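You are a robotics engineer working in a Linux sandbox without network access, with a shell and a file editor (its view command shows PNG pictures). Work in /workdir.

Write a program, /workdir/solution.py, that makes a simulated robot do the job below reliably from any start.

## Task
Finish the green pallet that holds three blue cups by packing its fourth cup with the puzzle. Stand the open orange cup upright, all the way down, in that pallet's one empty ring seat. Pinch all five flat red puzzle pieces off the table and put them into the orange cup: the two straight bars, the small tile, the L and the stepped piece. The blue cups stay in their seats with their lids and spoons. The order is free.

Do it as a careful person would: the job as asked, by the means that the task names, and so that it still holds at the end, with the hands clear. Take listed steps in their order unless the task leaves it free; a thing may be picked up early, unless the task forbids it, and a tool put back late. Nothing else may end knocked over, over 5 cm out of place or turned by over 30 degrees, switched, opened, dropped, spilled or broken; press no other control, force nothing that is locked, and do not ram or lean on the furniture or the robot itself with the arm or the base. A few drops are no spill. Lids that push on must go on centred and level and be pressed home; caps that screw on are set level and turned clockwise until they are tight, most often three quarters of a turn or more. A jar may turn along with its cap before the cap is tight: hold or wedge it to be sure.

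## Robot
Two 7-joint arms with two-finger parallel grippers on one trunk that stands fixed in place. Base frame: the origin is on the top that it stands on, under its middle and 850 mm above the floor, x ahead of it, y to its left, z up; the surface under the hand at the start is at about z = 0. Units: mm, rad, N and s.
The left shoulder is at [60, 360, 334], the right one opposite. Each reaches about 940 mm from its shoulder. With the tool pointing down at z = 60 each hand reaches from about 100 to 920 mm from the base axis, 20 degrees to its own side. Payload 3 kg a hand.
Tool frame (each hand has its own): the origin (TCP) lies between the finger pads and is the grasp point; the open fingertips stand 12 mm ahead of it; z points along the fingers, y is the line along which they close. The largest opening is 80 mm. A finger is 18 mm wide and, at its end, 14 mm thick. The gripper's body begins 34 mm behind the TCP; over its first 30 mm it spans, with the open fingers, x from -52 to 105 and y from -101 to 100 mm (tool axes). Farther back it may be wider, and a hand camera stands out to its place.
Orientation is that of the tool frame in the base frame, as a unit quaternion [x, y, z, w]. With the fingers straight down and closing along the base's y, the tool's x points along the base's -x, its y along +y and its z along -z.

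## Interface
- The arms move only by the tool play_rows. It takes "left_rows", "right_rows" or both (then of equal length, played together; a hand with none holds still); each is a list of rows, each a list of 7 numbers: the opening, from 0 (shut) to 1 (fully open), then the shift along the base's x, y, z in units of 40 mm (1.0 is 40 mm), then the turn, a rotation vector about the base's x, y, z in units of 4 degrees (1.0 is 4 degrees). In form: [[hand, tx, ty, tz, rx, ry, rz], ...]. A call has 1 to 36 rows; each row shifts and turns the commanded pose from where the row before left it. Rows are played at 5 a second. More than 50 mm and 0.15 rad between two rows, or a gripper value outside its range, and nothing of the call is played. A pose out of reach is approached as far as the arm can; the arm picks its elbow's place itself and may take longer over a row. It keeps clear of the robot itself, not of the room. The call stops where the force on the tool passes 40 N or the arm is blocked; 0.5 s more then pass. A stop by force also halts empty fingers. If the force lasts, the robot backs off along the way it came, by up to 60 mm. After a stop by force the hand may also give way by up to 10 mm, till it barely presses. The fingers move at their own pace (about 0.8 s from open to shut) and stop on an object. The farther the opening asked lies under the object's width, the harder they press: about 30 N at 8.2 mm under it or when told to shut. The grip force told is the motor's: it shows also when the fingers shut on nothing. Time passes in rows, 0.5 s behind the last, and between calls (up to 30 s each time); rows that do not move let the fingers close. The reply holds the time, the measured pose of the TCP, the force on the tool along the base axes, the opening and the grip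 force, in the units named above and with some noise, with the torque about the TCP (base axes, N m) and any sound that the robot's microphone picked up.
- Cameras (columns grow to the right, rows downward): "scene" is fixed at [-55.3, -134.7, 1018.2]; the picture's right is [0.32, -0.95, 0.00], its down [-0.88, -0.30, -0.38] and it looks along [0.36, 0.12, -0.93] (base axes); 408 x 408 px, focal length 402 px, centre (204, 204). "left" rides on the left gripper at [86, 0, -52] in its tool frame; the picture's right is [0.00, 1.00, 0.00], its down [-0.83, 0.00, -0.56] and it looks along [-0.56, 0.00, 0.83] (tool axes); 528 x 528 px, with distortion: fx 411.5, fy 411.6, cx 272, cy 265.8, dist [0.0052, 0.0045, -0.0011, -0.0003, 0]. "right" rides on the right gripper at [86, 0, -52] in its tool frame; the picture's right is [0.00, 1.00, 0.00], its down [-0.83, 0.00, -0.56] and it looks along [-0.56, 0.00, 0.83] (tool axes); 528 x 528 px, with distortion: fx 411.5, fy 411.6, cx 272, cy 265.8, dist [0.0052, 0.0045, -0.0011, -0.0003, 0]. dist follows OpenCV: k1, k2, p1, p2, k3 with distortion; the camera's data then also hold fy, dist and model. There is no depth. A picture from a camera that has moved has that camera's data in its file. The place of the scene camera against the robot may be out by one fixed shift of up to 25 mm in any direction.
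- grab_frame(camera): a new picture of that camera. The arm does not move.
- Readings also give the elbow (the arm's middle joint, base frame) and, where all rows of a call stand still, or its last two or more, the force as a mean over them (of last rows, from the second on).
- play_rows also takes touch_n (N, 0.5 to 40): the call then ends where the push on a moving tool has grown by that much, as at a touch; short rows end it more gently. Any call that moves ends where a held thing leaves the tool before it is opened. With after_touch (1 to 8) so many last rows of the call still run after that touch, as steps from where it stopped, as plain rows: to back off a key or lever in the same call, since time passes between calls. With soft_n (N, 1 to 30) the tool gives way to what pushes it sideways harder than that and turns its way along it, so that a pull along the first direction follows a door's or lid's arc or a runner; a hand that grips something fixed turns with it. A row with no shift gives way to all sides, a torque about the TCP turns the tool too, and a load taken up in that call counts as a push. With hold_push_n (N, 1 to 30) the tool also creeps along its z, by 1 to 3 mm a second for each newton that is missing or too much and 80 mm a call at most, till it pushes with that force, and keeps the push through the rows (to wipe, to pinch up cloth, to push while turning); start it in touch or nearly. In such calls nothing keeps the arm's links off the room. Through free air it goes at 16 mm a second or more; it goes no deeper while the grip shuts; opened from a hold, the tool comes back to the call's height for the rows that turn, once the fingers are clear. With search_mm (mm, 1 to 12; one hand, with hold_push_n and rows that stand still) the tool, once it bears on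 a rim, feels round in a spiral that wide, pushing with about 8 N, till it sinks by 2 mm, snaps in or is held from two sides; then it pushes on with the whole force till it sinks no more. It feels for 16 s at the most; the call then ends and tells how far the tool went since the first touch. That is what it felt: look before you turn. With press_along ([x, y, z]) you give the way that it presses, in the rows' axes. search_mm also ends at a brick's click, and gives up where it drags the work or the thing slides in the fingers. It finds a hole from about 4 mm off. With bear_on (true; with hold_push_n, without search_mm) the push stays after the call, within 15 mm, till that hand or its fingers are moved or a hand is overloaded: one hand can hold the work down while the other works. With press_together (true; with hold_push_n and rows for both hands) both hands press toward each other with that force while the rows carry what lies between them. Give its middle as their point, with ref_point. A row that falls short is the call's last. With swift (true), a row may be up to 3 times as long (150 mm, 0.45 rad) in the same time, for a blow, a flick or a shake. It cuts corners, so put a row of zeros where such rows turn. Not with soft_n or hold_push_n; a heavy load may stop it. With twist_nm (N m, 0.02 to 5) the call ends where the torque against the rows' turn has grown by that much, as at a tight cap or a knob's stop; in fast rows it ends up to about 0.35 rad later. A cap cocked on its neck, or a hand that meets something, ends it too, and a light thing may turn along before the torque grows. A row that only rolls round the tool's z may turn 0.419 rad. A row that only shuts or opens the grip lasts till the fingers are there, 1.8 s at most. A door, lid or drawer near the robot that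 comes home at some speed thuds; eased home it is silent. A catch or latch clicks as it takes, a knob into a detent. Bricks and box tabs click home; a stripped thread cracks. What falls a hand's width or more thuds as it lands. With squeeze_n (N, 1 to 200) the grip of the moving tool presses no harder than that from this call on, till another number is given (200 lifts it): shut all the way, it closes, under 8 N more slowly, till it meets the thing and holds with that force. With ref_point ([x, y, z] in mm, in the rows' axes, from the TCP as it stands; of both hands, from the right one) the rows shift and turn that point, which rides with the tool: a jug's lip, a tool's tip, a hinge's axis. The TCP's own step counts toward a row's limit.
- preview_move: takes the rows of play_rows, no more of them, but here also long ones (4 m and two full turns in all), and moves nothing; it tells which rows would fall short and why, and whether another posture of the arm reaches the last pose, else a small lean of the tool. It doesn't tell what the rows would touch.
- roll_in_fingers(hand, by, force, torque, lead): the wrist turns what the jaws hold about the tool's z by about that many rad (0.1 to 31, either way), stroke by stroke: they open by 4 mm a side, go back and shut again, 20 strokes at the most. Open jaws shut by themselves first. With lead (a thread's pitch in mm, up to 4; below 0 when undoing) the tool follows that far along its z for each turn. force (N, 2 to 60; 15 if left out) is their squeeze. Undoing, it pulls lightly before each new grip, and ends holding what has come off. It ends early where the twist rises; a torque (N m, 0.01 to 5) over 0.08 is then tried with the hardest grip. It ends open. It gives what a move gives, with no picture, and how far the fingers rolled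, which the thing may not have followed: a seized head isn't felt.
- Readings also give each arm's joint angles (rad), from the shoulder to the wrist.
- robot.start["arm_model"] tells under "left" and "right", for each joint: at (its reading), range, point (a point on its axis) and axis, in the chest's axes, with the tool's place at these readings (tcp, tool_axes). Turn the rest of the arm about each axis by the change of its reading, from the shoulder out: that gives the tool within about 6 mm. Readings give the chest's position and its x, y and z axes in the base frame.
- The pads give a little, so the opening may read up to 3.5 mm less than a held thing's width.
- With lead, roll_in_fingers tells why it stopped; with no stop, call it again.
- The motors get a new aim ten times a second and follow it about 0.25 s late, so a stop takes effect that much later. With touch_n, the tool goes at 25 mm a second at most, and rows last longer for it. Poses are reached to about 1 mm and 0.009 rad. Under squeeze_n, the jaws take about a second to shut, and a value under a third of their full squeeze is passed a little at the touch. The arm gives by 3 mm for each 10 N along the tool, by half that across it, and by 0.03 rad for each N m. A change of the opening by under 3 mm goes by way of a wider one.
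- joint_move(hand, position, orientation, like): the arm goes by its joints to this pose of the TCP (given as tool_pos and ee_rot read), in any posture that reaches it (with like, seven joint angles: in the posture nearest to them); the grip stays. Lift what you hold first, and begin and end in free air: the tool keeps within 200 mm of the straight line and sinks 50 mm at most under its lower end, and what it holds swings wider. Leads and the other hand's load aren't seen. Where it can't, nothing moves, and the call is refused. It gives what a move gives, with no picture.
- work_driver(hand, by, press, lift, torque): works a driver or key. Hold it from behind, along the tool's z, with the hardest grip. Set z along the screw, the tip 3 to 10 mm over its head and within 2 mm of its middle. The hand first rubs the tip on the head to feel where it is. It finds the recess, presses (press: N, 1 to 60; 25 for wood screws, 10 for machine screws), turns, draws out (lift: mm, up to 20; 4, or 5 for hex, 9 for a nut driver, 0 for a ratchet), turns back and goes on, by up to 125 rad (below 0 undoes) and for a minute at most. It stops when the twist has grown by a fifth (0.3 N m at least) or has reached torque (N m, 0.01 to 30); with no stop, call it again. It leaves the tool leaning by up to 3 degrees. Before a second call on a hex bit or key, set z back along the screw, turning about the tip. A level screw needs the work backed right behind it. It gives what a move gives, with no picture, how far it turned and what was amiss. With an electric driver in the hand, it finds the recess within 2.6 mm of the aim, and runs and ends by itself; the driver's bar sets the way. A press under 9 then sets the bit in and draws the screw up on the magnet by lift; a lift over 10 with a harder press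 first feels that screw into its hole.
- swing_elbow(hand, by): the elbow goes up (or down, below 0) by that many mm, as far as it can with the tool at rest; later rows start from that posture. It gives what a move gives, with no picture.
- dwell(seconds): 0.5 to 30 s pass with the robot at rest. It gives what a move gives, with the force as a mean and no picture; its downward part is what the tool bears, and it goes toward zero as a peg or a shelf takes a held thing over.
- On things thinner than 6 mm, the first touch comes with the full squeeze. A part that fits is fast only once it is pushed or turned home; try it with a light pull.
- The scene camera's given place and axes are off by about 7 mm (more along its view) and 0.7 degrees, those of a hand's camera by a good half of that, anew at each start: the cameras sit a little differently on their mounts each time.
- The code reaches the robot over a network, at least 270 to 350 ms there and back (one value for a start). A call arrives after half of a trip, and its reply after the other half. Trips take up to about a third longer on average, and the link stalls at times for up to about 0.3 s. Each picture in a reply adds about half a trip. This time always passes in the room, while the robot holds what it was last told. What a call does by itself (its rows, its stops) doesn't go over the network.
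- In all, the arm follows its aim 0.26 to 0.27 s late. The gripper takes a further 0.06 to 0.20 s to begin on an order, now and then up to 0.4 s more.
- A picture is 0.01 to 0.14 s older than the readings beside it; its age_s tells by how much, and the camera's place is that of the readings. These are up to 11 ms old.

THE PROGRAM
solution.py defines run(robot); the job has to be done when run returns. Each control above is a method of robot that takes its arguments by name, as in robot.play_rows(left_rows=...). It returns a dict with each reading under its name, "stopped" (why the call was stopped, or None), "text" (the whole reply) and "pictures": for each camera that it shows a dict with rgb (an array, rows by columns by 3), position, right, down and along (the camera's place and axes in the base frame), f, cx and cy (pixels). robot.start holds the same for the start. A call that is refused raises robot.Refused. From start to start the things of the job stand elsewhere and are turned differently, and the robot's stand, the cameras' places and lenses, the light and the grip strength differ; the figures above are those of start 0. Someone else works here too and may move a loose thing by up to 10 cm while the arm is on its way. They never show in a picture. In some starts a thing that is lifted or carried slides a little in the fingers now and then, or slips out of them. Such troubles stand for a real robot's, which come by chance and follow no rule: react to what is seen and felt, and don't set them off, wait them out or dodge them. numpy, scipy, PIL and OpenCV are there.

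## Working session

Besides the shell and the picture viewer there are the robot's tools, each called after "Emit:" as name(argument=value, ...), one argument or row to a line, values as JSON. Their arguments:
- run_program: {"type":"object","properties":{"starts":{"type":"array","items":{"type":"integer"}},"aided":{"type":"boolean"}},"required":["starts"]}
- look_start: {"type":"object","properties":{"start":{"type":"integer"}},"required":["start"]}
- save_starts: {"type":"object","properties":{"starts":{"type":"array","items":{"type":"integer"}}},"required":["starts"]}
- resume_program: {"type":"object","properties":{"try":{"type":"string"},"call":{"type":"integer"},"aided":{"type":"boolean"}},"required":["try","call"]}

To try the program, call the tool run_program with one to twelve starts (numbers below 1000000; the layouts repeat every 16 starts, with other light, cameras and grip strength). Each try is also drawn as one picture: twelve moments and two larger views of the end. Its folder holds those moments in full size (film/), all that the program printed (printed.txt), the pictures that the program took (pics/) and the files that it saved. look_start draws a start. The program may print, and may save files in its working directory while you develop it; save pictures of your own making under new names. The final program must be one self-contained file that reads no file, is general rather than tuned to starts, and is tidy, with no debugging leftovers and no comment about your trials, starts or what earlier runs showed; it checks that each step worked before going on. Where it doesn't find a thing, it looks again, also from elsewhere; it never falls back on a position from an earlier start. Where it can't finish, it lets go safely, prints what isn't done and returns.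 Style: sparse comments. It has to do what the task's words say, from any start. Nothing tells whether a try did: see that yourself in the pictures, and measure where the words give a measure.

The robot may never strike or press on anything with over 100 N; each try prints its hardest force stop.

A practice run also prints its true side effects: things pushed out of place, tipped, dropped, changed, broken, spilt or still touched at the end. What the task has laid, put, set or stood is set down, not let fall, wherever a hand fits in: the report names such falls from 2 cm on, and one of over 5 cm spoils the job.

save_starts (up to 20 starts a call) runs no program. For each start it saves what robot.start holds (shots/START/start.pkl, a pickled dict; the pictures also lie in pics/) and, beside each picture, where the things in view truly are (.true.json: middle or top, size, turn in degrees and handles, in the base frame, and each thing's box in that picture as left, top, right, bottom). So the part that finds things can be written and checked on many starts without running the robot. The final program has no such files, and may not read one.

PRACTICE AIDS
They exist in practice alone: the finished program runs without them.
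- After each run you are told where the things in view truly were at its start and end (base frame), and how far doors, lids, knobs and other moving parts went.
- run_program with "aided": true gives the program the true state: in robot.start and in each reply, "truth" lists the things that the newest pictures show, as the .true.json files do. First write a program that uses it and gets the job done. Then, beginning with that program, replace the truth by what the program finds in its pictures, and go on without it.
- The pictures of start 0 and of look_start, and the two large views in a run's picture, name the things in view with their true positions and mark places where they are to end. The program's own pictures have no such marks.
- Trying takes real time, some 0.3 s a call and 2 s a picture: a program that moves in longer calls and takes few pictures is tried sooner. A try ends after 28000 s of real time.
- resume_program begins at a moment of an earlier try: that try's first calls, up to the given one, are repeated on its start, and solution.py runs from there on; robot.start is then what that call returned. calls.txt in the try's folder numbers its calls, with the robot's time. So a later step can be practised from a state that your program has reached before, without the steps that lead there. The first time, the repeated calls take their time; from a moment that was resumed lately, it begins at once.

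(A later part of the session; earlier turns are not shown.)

```bash
cd /workdir; sed -n 860,1307p main.py
```

```text
        for view in views:
            view.remount(arm.mount)

    def find_pallets(self, views):
        score, number, place = locate(views, "blue", LID_PATTERNS, TABLE_MIDDLE + LID_LEVEL * UP, TABLE_REACH, range(0, 360, 4))
        if score > 0.4:
            self.set_loaded_pallet(place, number)
            for colour in ("green", "dark green"):
                blot_out(views, colour, pallet_outline(self.loaded_pallet))
        score, _, place = locate(views, "green", [PALLET_RINGS], TABLE_MIDDLE + RING_TOP * UP, TABLE_REACH, range(0, 180, 4))
        if score > 0.3:
            self.spare_pallet = laid(PALLET, *place)
            blot_out(views, "green", pallet_outline(self.spare_pallet))

    def set_loaded_pallet(self, place, number):
        lids = LID_PLACES[number]
        middle = lids[1] / 2
        spoons = lids + 50 * (lids - middle) / np.linalg.norm(middle)
        prisms = [*laid(PALLET, *middle, 0), *(disc(*lid, 49, 132) for lid in lids),
                  *(disc(*spoon, 36, 151) for spoon in spoons)]
        self.loaded_pallet = laid(prisms, *place)
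        self.seat = np.array([place[0], place[1], SEAT_FLOOR])

    def find_cup(self, views, around, reach):
        cup = find_standing_cup(views, around * [1, 1, 0], reach)
        if cup is None and self.seat is not None:
            cup = find_standing_cup(views, self.seat, 8)
        return cup or find_fallen_cup(views)

    def survey(self, wide):
        views = self.sweep(SWEEP)
        if wide:
            views += self.sweep(WIDE_SWEEP)
        if wide and self.seat is not None:
            views += [self.look_from(self.seat, 400, self.arm.azimuth(self.seat) + yaw, 66) for yaw in (-70, 0, 70)]
        if not self.calibrated:
            self.calibrate(views)
        self.find_pallets(views)
        if self.station is None:
            self.station = find_station(views)
        if not self.seated:
            self.cup = self.find_cup(views, TABLE_MIDDLE, TABLE_REACH)
        if self.cup:
            blot_out(views, "red", self.cup.at(circle(RIM_OUTER, CUP_HEIGHT)))
        self.pieces, self.strays = find_pieces(views, "red", 0.4), find_pieces(views, "green", 0.6)

    # -- the cup

    def measure_seat(self):
        middle = np.r_[self.loaded_pallet[0, :2], LID_LEVEL]
        view = self.look_from(middle, 380, self.arm.azimuth(middle), 62)
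        score, number, place = locate([view], "blue", LID_PATTERNS, middle, 200, range(0, 360, 4))
        if score < 0.5:
            raise Setback("the three blue cups are not where they were")
        target = np.r_[place[:2], RING_TOP]
        view = self.look_from(target, 280, self.arm.azimuth(target), 78)
        score, _, (x, y, _) = locate([view], "green", [SEAT_RING], target, 15, [0])
        if score < 0.6:
            raise Setback("the fourth seat does not look empty")
        self.set_loaded_pallet((x, y, place[2]), number)

    def look_for_cup(self):
        arm, target = self.arm, self.cup.at(60 * UP)
        azimuth = arm.azimuth(target)
        places = [(azimuth + 30, 60), (azimuth, 88)]
        if self.cup.tilt > 30:
            places += [(azimuth + 110, 62), (bearing(-self.cup.axes[:, 2]), 48)]
        elif self.cup.tilt > 0:
            places += [(azimuth - 50, 52), (azimuth + 100, 56)]
        cup = self.find_cup([self.look_from(target, 360, *place) for place in places], target, 150)
        if cup is None:
            raise Setback("the cup is not where it was")
        self.cup = cup

    def rim_pinch(self, cup, direction, side, slant):
        """The pose that pinches the wall this far round from the loop, leaning as the wall does and slanted along it."""
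        depth = PINCH_DEPTH - abs(slant) / 6
        radius = (RIM_INNER + RIM_OUTER) / 2 - 0.5 - CUP_TAPER * depth
        lean = np.degrees(np.arctan(CUP_TAPER))
        turn = Rotation.from_euler("ZXY", [direction + 90 * side, lean * side, slant], degrees=True).as_matrix()
        return self.arm.pose_at(cup.at(radius * heading(direction) + (CUP_HEIGHT - depth) * UP), cup.axes @ turn @ DOWN)

    def plan_cup(self, foot):
        """(pick pose, put pose, gap) of the ways to stand the cup on this point, the roomiest and easiest first."""
        arm, cup, prisms = self.arm, self.cup, self.obstacles(without=self.cup)

        def awkwardness(pose, gap):
            room = clearance(to_base(pose, hand_points(gap)), prisms)
            return max(0, 18 - room) + 100 * (room < 2) + 10 * max(arm.strain(pose), arm.strain(shifted(pose, 70 * UP)))

        picks = []
        for grip in itertools.product(range(60, 301, 15), (1, -1), (0, 15, 25, 35, -15, -25, -35) if cup.tilt > 15 else [0]):
            direction, side, slant = grip
            pick = self.rim_pinch(cup, *grip)
            loop_in_view = abs(wrap(direction - 80 * side)) < 50
            cost = 5 * (loop_in_view or slant > 0) + (slant / 14) ** 2 + (pick[4] / 35) ** 2 + (pick[5] / 20) ** 2 + self.bad_luck(pick)
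            if frame(pick)[2, 2] < -0.4:
                picks += [(cost + gap_cost + awkwardness(pick, gap), grip, gap) for gap, gap_cost in ((32, 0), (18, 8))]
        goals = [Cup.standing(foot, loop) for loop in range(0, 360, 15)]
        tall = self.obstacles(without=cup, above=POST_TOP + 1)
        goal_costs = [max(0, 14 - clearance(goal.at(CUP_POINTS + 25 * UP), tall)) for goal in goals]
        plans = []
        for cost, grip, gap in sorted(picks)[:30]:
            pick = self.rim_pinch(cup, *grip)
            puts = [self.rim_pinch(goal, *grip) for goal in goals]
            costs = [extra + awkwardness(put, 18) + abs(pick[3] - put[3]) / 60 for put, extra in zip(puts, goal_costs)]
            plans += [(cost + costs[i], pick, puts[i], gap) for i in np.argsort(costs)[:2]]
        return [plan[1:] for plan in sorted(plans, key=lambda plan: plan[0]) if plan[0] < 100]

    def bad_luck(self, pose):
        return 6 * sum(apart(pose, old) < 12 and np.abs(pose[3:] - old[3:]).max() < 12 for old in self.failed_pinches)

    def carry_path(self, pick, put, load):
        """A low way for the cup that crosses the pallet only at its free corner."""
        arm, prisms = self.arm, self.obstacles(without=self.cup)
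        outward = unit(np.r_[self.seat[:2] - self.loaded_pallet[0, :2], 0]) * (apart(put, self.seat) < 60)
        points = np.vstack([hand_points(5), load])
        for level, out in ((POST_TOP + 13, 90), (POST_TOP + 13, 140), (110, 90), (170, 0)):
            start, end = (shifted(pose, max(30, level - to_base(pose, load)[:, 2].min()) * UP) for pose in (pick, put))
            corner = shifted(end, out * outward)
            path = [start, *(arm.raised(pose, 0) for pose in between(start, corner, 25, 12)), *between(corner, end, 25, 12)]
            if all(clearance(to_base(pose, points), prisms) > 8 for pose in path):
                break
        return path

    def cup_approach(self, pick):
        """The hovering pose and the pose in front of the rim."""
        entry = shifted(pick, 30 * self.cup.axes[:, 2])
        return shifted(entry, -45 * frame(pick)[:, 2]), entry

    def hover_over_cup(self, foot):
        arm = self.arm
        for pick, put, arm.aim_gap in self.plan_cup(foot)[:40]:
            load = to_tool(pick, self.cup.at(CUP_POINTS))
            hover, entry = self.cup_approach(pick)
            way = self.route(hover)
            if arm.reaches(way + [entry, pick] + self.carry_path(pick, put, load) + [put]):
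                break
        else:
            raise Setback("no way to carry the cup was found")
        arm.move(*way)
        view = arm.look()
        if self.cup.tilt > 0:
            seen = fit_held_cup(view, pick, self.cup)
            if seen and np.linalg.norm(seen.rim - self.cup.rim) > 10:
                raise Setback("the cup has rolled away")
            return pick, put
        score, rim = fit_rim([view], self.cup.rim, 12)
        if score < 0.3:
            raise Setback("the cup is not where it was")
        pick, self.cup = shifted(pick, rim - self.cup.rim), self.cup.moved(rim - self.cup.rim)
        return pick, put

    def grip_cup(self, pick):
        arm, gap = self.arm, self.arm.aim_gap
        hover, entry = self.cup_approach(pick)
        if not arm.feel(entry, pick, force=2.0):
            arm.set_gap(0)
            if 1.2 < arm.gap < 11:
                return
            arm.set_gap(gap)
        self.failed_pinches.append(pick)
        arm.play(arm.steps([entry, hover], 15, 8))
        raise Setback("the cup's wall did not come between the fingers")

    def lower_cup(self, cup, put):
        """Lower the cup, which would be where `cup` says with the hand at `put`, till it stands."""
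        arm = self.arm
        for _ in range(3):
            now, view = arm.measured(), arm.look()
            if not arm.holds():
                raise Setback("the cup has slipped out")
            seen = fit_held_cup(view, now, cup.carried(put, now))
            held = seen.carried(now, put) if seen else cup
            level = Rotation.align_vectors([UP], [held.axes[:, 2]])[0].as_matrix()
            aim = arm.pose_at(cup.foot + level @ (put[:3] - held.foot), level @ frame(put))
            aim[3] = wrap(aim[3], put[3])
            above = np.r_[aim[:2], max(arm.pose[2], aim[2] + 32), aim[3:]]
            arm.move(above, step=10)
            touched = arm.feel(shifted(aim, -9 * UP), force=2.5, creep=38, creep_step=1.5)
            if touched and arm.holds() and arm.pose[2] - aim[2] < 8:
                arm.set_gap(18)
                arm.move(shifted(arm.pose, 70 * UP), step=15)
                return
            arm.move(np.r_[arm.pose[:2], above[2], arm.pose[3:]], step=15)
        raise Setback("the cup did not go all the way down")

    def move_cup(self, foot):
        arm = self.arm
        pick, put = self.hover_over_cup(foot)
        load, goal = to_tool(pick, self.cup.at(CUP_POINTS)), self.cup.carried(pick, put)
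        path, (hover, entry) = self.carry_path(pick, put, load), self.cup_approach(pick)
        self.grip_cup(pick)
        self.cup = None
        try:
            arm.move(path[0], step=15)
            arm.move(*path[1:], step=25)
            self.lower_cup(goal, put)
        except Setback:
            if arm.holds():
                self.put_back(pick, 18, load)
                arm.play(arm.steps([shifted(arm.pose, stop[:3] - pick[:3]) for stop in (entry, hover)], 15, 8))
            raise
        self.cup = Cup.standing(foot, bearing(goal.axes[:, 0]))

    def free_spot(self):
        """A clear place on the table, near the cup and in easy reach."""
        spots = np.array([self.arm.shoulder * [1, 1, 0] + radius * heading(azimuth)
                          for radius in range(320, 521, 20) for azimuth in range(-10, 66, 4)])
        room = side_distances(spots, self.obstacles(without=self.cup, above=1)).min(axis=1)
        return spots[np.argmax(np.minimum(room, 85) - 0.1 * np.abs(np.linalg.norm(spots - self.cup.foot, axis=1) - 60))]

    def seat_cup(self):
        if self.cup.foot[2] > SEAT_FLOOR - 6 and apart(self.cup.foot, self.seat) < 8 and self.check_seated():
            return
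        if not self.cup.on_its_foot:
            self.look_for_cup()
            self.move_cup(self.free_spot())
        self.measure_seat()
        self.look_for_cup()
        if not self.cup.on_its_foot:
            raise Setback("the cup does not stand on the table")
        self.move_cup(self.seat)
        if not self.check_seated():
            raise Setback("the cup does not stand right in its seat")

    def check_seated(self):
        target = self.seat + CUP_HEIGHT * UP
        views = [self.look_from(target, 230, self.arm.azimuth(target) + yaw, 62) for yaw in (-35, 55)]
        score, rim = fit_rim(views, target, 10, free_height=True)
        self.seated = score > 0.3 and apart(rim, target) < 5 and abs(rim[2] - target[2]) < 3
        if self.seated:
            self.cup = Cup.standing(rim - CUP_HEIGHT * UP, bearing(self.cup.axes[:, 0]))
        return self.seated

    # -- the pieces

    def pinch_options(self, piece):
        """(cost, grip, yaw, pitch, roll, gap) of the ways to pinch a piece, whatever is round it."""
        for grip, flip, skew, pitch, roll, (room, room_cost) in itertools.product(
                piece.shape.grips, (90, -90), (0, 10, -10, 20, -20, 30, -30), (0, 9, -9, 18, -16, 27, -25, 35, 42, 48),
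                (0, 4, -4), ((7, 0), (3.5, 3))):
            _, _, direction, width, cost = grip
            if abs(skew) > (30 if width < 20 else 20 if width < 40 else 10) or (roll and width > 35):
                continue
            yaw = piece.yaw + direction + flip + skew
            easy = self.arm.easy_yaw(np.array(piece[1:4]) + 207 * np.sin(np.radians(pitch)) * heading(yaw))
            yaw = wrap(yaw, easy)
            gap = width / np.cos(np.radians(skew)) + 18 * np.tan(np.radians(abs(skew))) + 2 * room
            cost += room_cost + abs(skew) / 8 + (skew / 14) ** 2 + abs(pitch) / 14 + (pitch / 22) ** 2 + abs(roll) * 1.2
            yield cost + abs(yaw - easy) / 90, grip, yaw, pitch, roll, gap

    def plan_pinches(self, piece):
        """Yield the pinches that fit, the best first."""
        arm, own = self.arm, piece_prisms(piece)
        prisms = self.obstacles(without=piece, above=piece.z + 3.5)
        ready = []
        for number, (cost, grip, yaw, pitch, roll, gap) in enumerate(sorted(self.pinch_options(piece))):
            while ready and ready[0][0] <= cost:
                yield heapq.heappop(ready)[2]
            spot = np.r_[turned(grip[:2], piece.yaw) + (piece.x, piece.y), piece.z]
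            pose = pose_with([-9 * np.sin(np.radians(pitch)), 0, 9.5], spot, yaw, pitch, roll)
            fingers = finger_points(gap)
            pose[2] += piece.z - to_base(pose, fingers)[:, 2].min()
            hover = shifted(pose, -52 * frame(pose)[:, 2] + 12 * np.sin(np.radians(pitch)) * UP)
            strain = max(arm.strain(pose), arm.strain(hover))
            if strain > 1.4:
                continue
            fit = clearance(to_base(pose, fingers), own)
            points = hand_points(gap)
            room = min(clearance(to_base(pose, points), prisms), to_base(pose, HAND_BODY)[:, 2].min() - piece.z)
            if fit < 2 or room < 2:
                continue
            way_out = [(pose + hover) / 2, hover] + [arm.raised(hover, height) for height in (100, 160, 220)]
            room = min(room, *(clearance(to_base(stop, points), prisms) for stop in way_out))
            if room >= 2:
                cost += max(0, 12 - room) ** 2 / 5 + max(0, 4 - fit) + 6 * strain + self.bad_luck(pose)
                heapq.heappush(ready, (cost, number, Pinch(pose, hover, gap, grip[3], piece)))
        yield from (entry[2] for entry in sorted(ready))

    def choose_pinch(self, piece, near):
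        refused = []
        for pinch in self.plan_pinches(piece):
            if any(np.abs(pinch.pose[3:] - old[3:]).max() < 6 and apart(pinch.pose, old) < 6 for old in refused):
                continue
            self.arm.aim_gap = pinch.gap
            way = [pinch.hover] if near and np.abs(pinch.hover - self.arm.pose).max() < 12 else self.route(pinch.hover)
            if self.arm.reaches(way + [pinch.pose]):
                return pinch, way
            refused.append(pinch.pose)
            if len(refused) == 40:
                break
        raise Setback(f"the hand cannot get at the {piece.shape.name}")

    def hover_over_piece(self, index):
        for attempt in range(4):
            piece = self.pieces[index]
            pinch, way = self.choose_pinch(piece, attempt > 0)
            self.arm.move(*way)
            view = self.arm.look()
            blot_out([view], "red", self.cup.at(circle(RIM_OUTER, CUP_HEIGHT)))
            score, seen = fit_piece([view], np.array([piece.x, piece.y, piece.z + THICKNESS / 2]), reach=25)
            if score < 0.6:
                raise Setback(f"the {piece.shape.name} is not where it was")
            self.pieces[index] = seen
            if np.linalg.norm(piece_corners(seen)[:, None] - piece_corners(piece), axis=2).min(axis=1).max() < 4:
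                offset = np.array([seen.x - piece.x, seen.y - piece.y, 0])
                return pinch._replace(pose=shifted(pinch.pose, offset), hover=shifted(pinch.hover, offset),
                                      piece=piece._replace(x=seen.x, y=seen.y))
        raise Setback(f"the {piece.shape.name} does not stay in its place")

    def pick_piece(self, pinch):
        """Returns the pose at which the piece was taken."""
        arm = self.arm
        touched = arm.feel(shifted(pinch.pose, 8 * UP), shifted(pinch.pose, 3.5 * UP), creep=3)
        if not touched:
            depth = 1.5 if pinch.piece.z == 0 else -3.5
            touched = arm.feel(shifted(arm.pose, (pinch.pose[2] + depth - arm.measured()[2]) * UP), creep=9)
        if arm.pose[2] > pinch.pose[2] + 3.5:
            raise Setback("the fingers touched something above the piece's foot")
        arm.set_gap(0, rise=1.0 if touched else 0.0)
        if abs(arm.gap + 1 - pinch.width) > 4:
            arm.set_gap(pinch.gap)
            raise Setback("the piece is not squarely between the fingers")
        taken = arm.pose
        arm.move(shifted(taken, 8 * UP), pinch.hover, step=15)
        return taken

    def held_piece(self, view, piece, taken):
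        """The corners, in the tool's frame, of the piece that this view shows between the fingers."""
        middle = np.array([piece.x, piece.y, piece.z + THICKNESS / 2])
        score, _, (x, y, yaw) = locate([view.carried(self.arm.measured(), taken)], "red", [piece.shape.pattern],
                                       middle, 16, int(piece.yaw) + np.arange(-36, 37, 6))
        return to_tool(taken, piece_corners(piece._replace(x=x, y=y, yaw=yaw))) if score > 0.25 else None

    def release_point(self, load, gap, margin):
        """The point of the tool to bring to the middle of the rim, so that the open fingers are deepest in the cup."""
        points = np.vstack([load, finger_points(gap)])
        is_load = np.arange(len(points)) < len(load)
        line = np.arange(-30, 30.1, 0.75)
        middles = np.array(list(itertools.product(line, line)))
        radii = np.linalg.norm(points[:, None, :2] - middles, axis=2) + 1.5 * is_load[:, None]
        for depth in range(20, -18, -1):
            below = points[:, 2] + depth
            room = (RIM_INNER - CUP_TAPER * np.maximum(below, 0)[:, None] - radii)[is_load | (below > -4)].min(axis=0)
            if room.max() > margin:
                break
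        return np.r_[middles[np.argmax(room)], -depth]

    def release_yaw(self, point, gap):
        arm, rim, prisms = self.arm, self.cup.rim, self.obstacles(without=self.cup)
        easy = arm.easy_yaw(rim)
        now = easy + arm.pose[3] - arm.easy_yaw(arm.pose)
        return min(easy + np.arange(-110, 111, 10), key=lambda yaw: abs(yaw - now) / 40 + max(
            0, 14 - clearance(to_base(pose_with(point, rim, yaw), hand_points(gap)), prisms)))

    def put_in_cup(self, pinch, taken):
        arm, rim = self.arm, self.cup.rim
        load = to_tool(taken, piece_corners(pinch.piece))
        gap = max(arm.gap, pinch.width) + 4
        point = self.release_point(load, gap, 4.5)
        yaw = self.release_yaw(point, gap)
        above = pose_with(point * [1, 1, 0], rim + 62 * UP, yaw)
        arm.move(*self.route(above, load), step=35)
        for margin in (4.5, 7.0, 12.0):
            view = arm.look()
            score, rim = fit_rim([view], rim, 6)
            if score < 0.25:
                self.seated = False
                raise Setback("the cup is not where it was")
            seen = self.held_piece(view, pinch.piece, taken)
            pose = pose_with(self.release_point(load if seen is None else seen, gap, margin), rim, yaw)
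            touched = arm.feel(np.r_[pose[:2], rim[2] + 40, pose[3:]], pose, force=2.5)
            if not arm.holds():
                raise Setback("the piece slipped out over the cup")
            if not touched:
                break
            arm.move(np.r_[arm.pose[:2], above[2:]], step=15)
        else:
            raise Setback("the piece does not pass the cup's rim")
        arm.set_gap(gap)
        arm.move(np.r_[arm.pose[:2], above[2:]], step=15)
        if self.held_piece(arm.look(), pinch.piece, taken) is not None:
            arm.set_gap(gap + 15)
        self.packed += 1

    def pack_pieces(self):
        """Pack the pieces that are known, those that lie most freely first."""
        self.pieces.sort(key=lambda piece: clearance(piece_corners(piece), self.obstacles(without=piece, above=1), 150))
        while self.pieces and self.seated:
            pinch = None
            try:
                pinch = self.hover_over_piece(-1)
                self.put_in_cup(pinch, self.pick_piece(pinch))
            except Setback as setback:
                print("Setback:", setback)
                if pinch:
                    self.failed_pinches.append(pinch.pose)
                    if self.arm.holds():
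                        self.put_back(pinch.pose, pinch.gap, to_tool(pinch.pose, piece_corners(pinch.piece)))
                    self.arm.play(self.arm.steps([shifted(self.arm.pose, -55 * frame(self.arm.pose)[:, 2])], 15, 8))
            self.pieces.pop()

    # -- the whole

    def put_back(self, pose, gap, load):
        """Set what the hand holds down where it was taken."""
        arm = self.arm
        arm.play(arm.steps(self.route(shifted(pose, 45 * UP), load), 25, 8))
        if arm.holds():
            arm.feel(shifted(arm.pose, (pose[2] - 3 - arm.pose[2]) * UP), force=2.5, creep=24, creep_step=1.2)
        arm.set_gap(gap)

    def park_left_arm(self):
        left = Arm(self.robot, "left")
        left.play(left.steps([shifted(left.pose, 60 * UP), np.array([260.0, 380, 560, 0, 0, 0])], 45, 8))

    def work(self):
        self.park_left_arm()
        wide, idle = False, 0
        while idle < PATIENCE:
            self.survey(wide)
            if self.seated and not self.pieces and (self.packed >= PIECE_COUNT or wide) and self.check_seated():
                break
            packed = self.packed
            wide = self.cup is None or self.seat is None or self.packed + len(self.pieces) < PIECE_COUNT
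            try:
                if not self.seated and self.cup and self.seat is not None:
                    self.seat_cup()
                self.pack_pieces()
            except (Setback, self.robot.Refused) as setback:
                print("Setback:", setback)
            idle = 0 if packed < self.packed <= PIECE_COUNT else idle + 1
        self.arm.play(self.arm.steps([self.arm.raised(self.arm.pose, 330)], 45, 8))

    def report(self):
        if not self.seated:
            print("Not done: the orange cup does not stand in its seat.")
        if self.packed < PIECE_COUNT:
            print(f"Not done: only {self.packed} of {PIECE_COUNT} red pieces were seen going into the cup.")
        elif self.seated:
            print("Done: the cup is seated and holds the five red pieces.")


def run(robot):
    job = Job(robot)
    job.work()
    job.report()
```

```bash
cd /workdir; cat dev.py dev_drop.py tmp/cfg.py tl.py ed.py lq.sh mk.sh; ls runs
```

```text
# ======================= development wrapper (never in the final file)
import time as _time, traceback as _tb
np.set_printoptions(precision=2, suppress=True, linewidth=200)
_T0 = _time.time()
_N = [0, 0.0]
def LOG(*a):
    with open('log.txt', 'a') as f:
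        print('[%3d %5.0fs %4.0fr]' % (_N[0], _N[1], _time.time() - _T0), *a, file=f)
def _short(v):
    if isinstance(v, Piece): return 'Piece(%s %.1f %.1f %.1f yaw %.1f)' % (v.shape.name, v.x, v.y, v.z, v.yaw)
    if isinstance(v, Cup): return 'Cup(%s axis %s loop %s tilt %.1f)' % (v.foot.round(1), v.axes[:, 2], v.axes[:, 0], v.tilt)
    if isinstance(v, Pinch): return 'Pinch(%s gap %.1f w %.1f)' % (v.pose, v.gap, v.width)
    if isinstance(v, (View, Job, Arm)): return ''
    if isinstance(v, (float, np.floating)): return '%.2f' % v
    if isinstance(v, np.ndarray): return str(v) if v.size < 13 else 'arr%s' % (v.shape,)
    if isinstance(v, (list, tuple)): return '(' + ', '.join(_short(x) for x in list(v)[:8]) + ')'
    return str(v)[:80]
def _trace(owner, name, args=False):
    f = owner[name] if isinstance(owner, dict) else getattr(owner, name)
    def g(*a, **k):
        t = _time.process_time()
        if not isinstance(owner, dict): LOG('>>', name)
        try:
            r = f(*a, **k)
        except Setback as e:
            LOG('!!', name, e); raise
        LOG('  ', name, _short([x for x in a if isinstance(x, str)]), '->', _short(r), 'cpu %.1f' % (_time.process_time() - t))
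        return r
    if isinstance(owner, dict): owner[name] = g
    else: setattr(owner, name, g)
for _n in 'locate fit_mount flat_things fit_piece fit_rim find_standing_cup fit_held_cup find_fallen_cup spot_sleeve'.split():
    if _n in globals(): _trace(globals(), _n)
for _n in 'survey measure_seat hover_over_cup seat_cup check_seated choose_pinch pick_piece release_point held_piece put_in_cup put_back lower_cup move_cup grip_cup free_spot'.split():
    if hasattr(Job, _n): _trace(Job, _n)
class _Robot:
    def __init__(s, r):
        s._r = r; s.start = r.start; s.Refused = r.Refused
    def __getattr__(s, name):
        f = getattr(s._r, name)
        def g(**k):
            r = f(**k); _N[0] += 1; _N[1] = r.get('time_s', _N[1])
            if name == 'play_rows':
                h = 'right' if 'right_rows' in k else 'left'
                a = Rotation.from_matrix(Rotation.from_quat(r[h + '_ee_rot']).as_matrix() @ DOWN).as_euler('ZYX', degrees=True)
                heard = [l for l in r['text'].split('\n') if 'heard' in l]
                LOG('play', h[0], len(k[h + '_rows']), {x: y for x, y in k.items() if 'rows' not in x} or '', np.array(r[h + '_tool_pos']), a.round(1), 'F', r[h + '_contact_force'], 'gap', r[h + '_finger_gap'], 'q', np.array(r[h + '_joint angles']), ('STOP ' + str(r['stopped'])[:150]) if r['stopped'] else '', *heard)
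            elif name == 'preview_move':
                LOG('preview', r['text'][:200])
            elif name == 'grab_frame':
                LOG('grab', k['camera'])
            else:
                LOG(name, r['text'][:300])
            return r
        return g
_run = run
def run(robot):
    try:
        _run(_Robot(robot))
    except Exception:
        LOG(_tb.format_exc()); print(_tb.format_exc()[-600:])
    LOG('END cpu', _time.process_time())


# ---- harness: lets things fall on purpose (development only)
import os as _os, re as _re
_S = int(_re.search(r'start(\d+)', _os.getcwd()).group(1))
_rng = np.random.default_rng(_S + 7)
_state = {'cup': CUP_DROPS, 'piece': PIECE_DROPS}
_move = Arm.move
def _drop_move(self, *way, step=45.0):
    kind = {25: 'cup', 35: 'piece'}.get(step)
    if kind and self.holds() and _state[kind] > 0:
        _state[kind] -= 1
        poses = self.steps(way, step, 8)
        back = _rng.uniform(*(CUP_BACK if kind == 'cup' else PIECE_BACK))
        k = int(np.argmin([abs(apart(p, poses[-1]) - back) for p in poses]))
        tail = (poses[k + 1:] + [poses[-1]] * 5)[:5]
        poses = poses[max(0, k - 30):k + 1] + tail
        if k > 30: self.play(self.steps(way, step, 8)[:k - 30])
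        rows = self.rows(poses)
        for r in rows[max(0, len(rows) - 7):-1]: r[0] = (self.gap + 14) / 80
        LOG('DROP', kind, 'back', back, poses[-6])
        self.reply = self.robot.play_rows(right_rows=rows); self.pose = self.measured()
        self.play([self.pose] * 4)
        raise Setback('dropped on purpose')
    return _move(self, *way, step=step)
Arm.move = _drop_move

CUP_DROPS=1; PIECE_DROPS=3; CUP_BACK=(0,110); PIECE_BACK=(30,150)
import re,glob,cv2,numpy as np,time
exec(open('/workdir/main.py').read())
from geo import load
np.set_printoptions(precision=2,suppress=True,linewidth=200)
def run_views(run):
    """{call: (file, view, pose)} with the logged mount"""
    L=open(f'/workdir/runs/{run}/log.txt').read().split('\n')
    m=[l for l in L if 'fit_mount' in l]
    mount=np.array(re.search(r'-> \[([^\]]*)\]',m[0]).group(1).split(),float) if m else np.zeros(6)
    fs=[f for f in sorted(glob.glob(f'/workdir/runs/{run}/pics/*right.png')) if '/000_' not in f]
    out={};i=0;gap=80;pose=None
    for l in L:
        if 'play r' in l:
            gap=float(re.search(r'gap ([\d.\-]+)',l).group(1))
            g=re.findall(r'\[([-\d. ]+)\]',l); pose=np.array(g[0].split()+g[1].split(),float)
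        if 'grab right' in l:
            out[int(l[1:4])]=(fs[i],gap,mount,pose); i+=1
    return out,L
def view(e): return View(load(e[0]),e[1],e[2])
s=open('/workdir/main.py').read()
def rep(a,b,n=1):
    global s
    assert s.count(a)>=1,(a,s.count(a))
    s=s.replace(a,b) if n==0 else s.replace(a,b,n)
def cut(a,b,new):
    global s
    i=s.index(a); j=s.index(b,i); s=s[:i]+new+s[j:]
def save():
    open('/workdir/main.py','w').write(s); compile(s,'main.py','exec')
#!/bin/bash
./lg.sh $1 $2 $3 ${4:-170} | grep -v -e "grab" -e "locate" -e flat_things -e "fit_rim () -> (0.[01]" -e "fit_rim () -> (-0" -e "cup () -> None" -e spot_sleeve -e "release_point" | awk '!(/play r/ && /gap (79|80)/ && !/STOP/)' | sed -E 's/^\[ *([0-9]+) [0-9]+s [0-9]+r\]/\1/; s/ cpu [0-9.]+//; s/ F \[[^]]*\]//'
#!/bin/bash
cat "$@" > /workdir/solution.py
002_start1
003_start15
005_start2
006_start2
007_start2
008_start11
008_start15
009_start8
010_start0
010_start15
010_start4
010_start9
011_start10
011_start3
011_start8
012_start0
012_start1
012_start11
012_start12
012_start14
012_start15
012_start4
012_start5
012_start7
012_start9
013_start0
013_start1
013_start2
013_start3
013_start4
013_start5
013_start7
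014_start1
015_start0
015_start13
015_start14
015_start2
015_start3
015_start6
015_start8
015_start9
```

```bash
cd /workdir; ./mk.sh main.py dev.py
tail -3 solution.py
```

```text
    except Exception:
        LOG(_tb.format_exc()); print(_tb.format_exc()[-600:])
    LOG('END cpu', _time.process_time())
```

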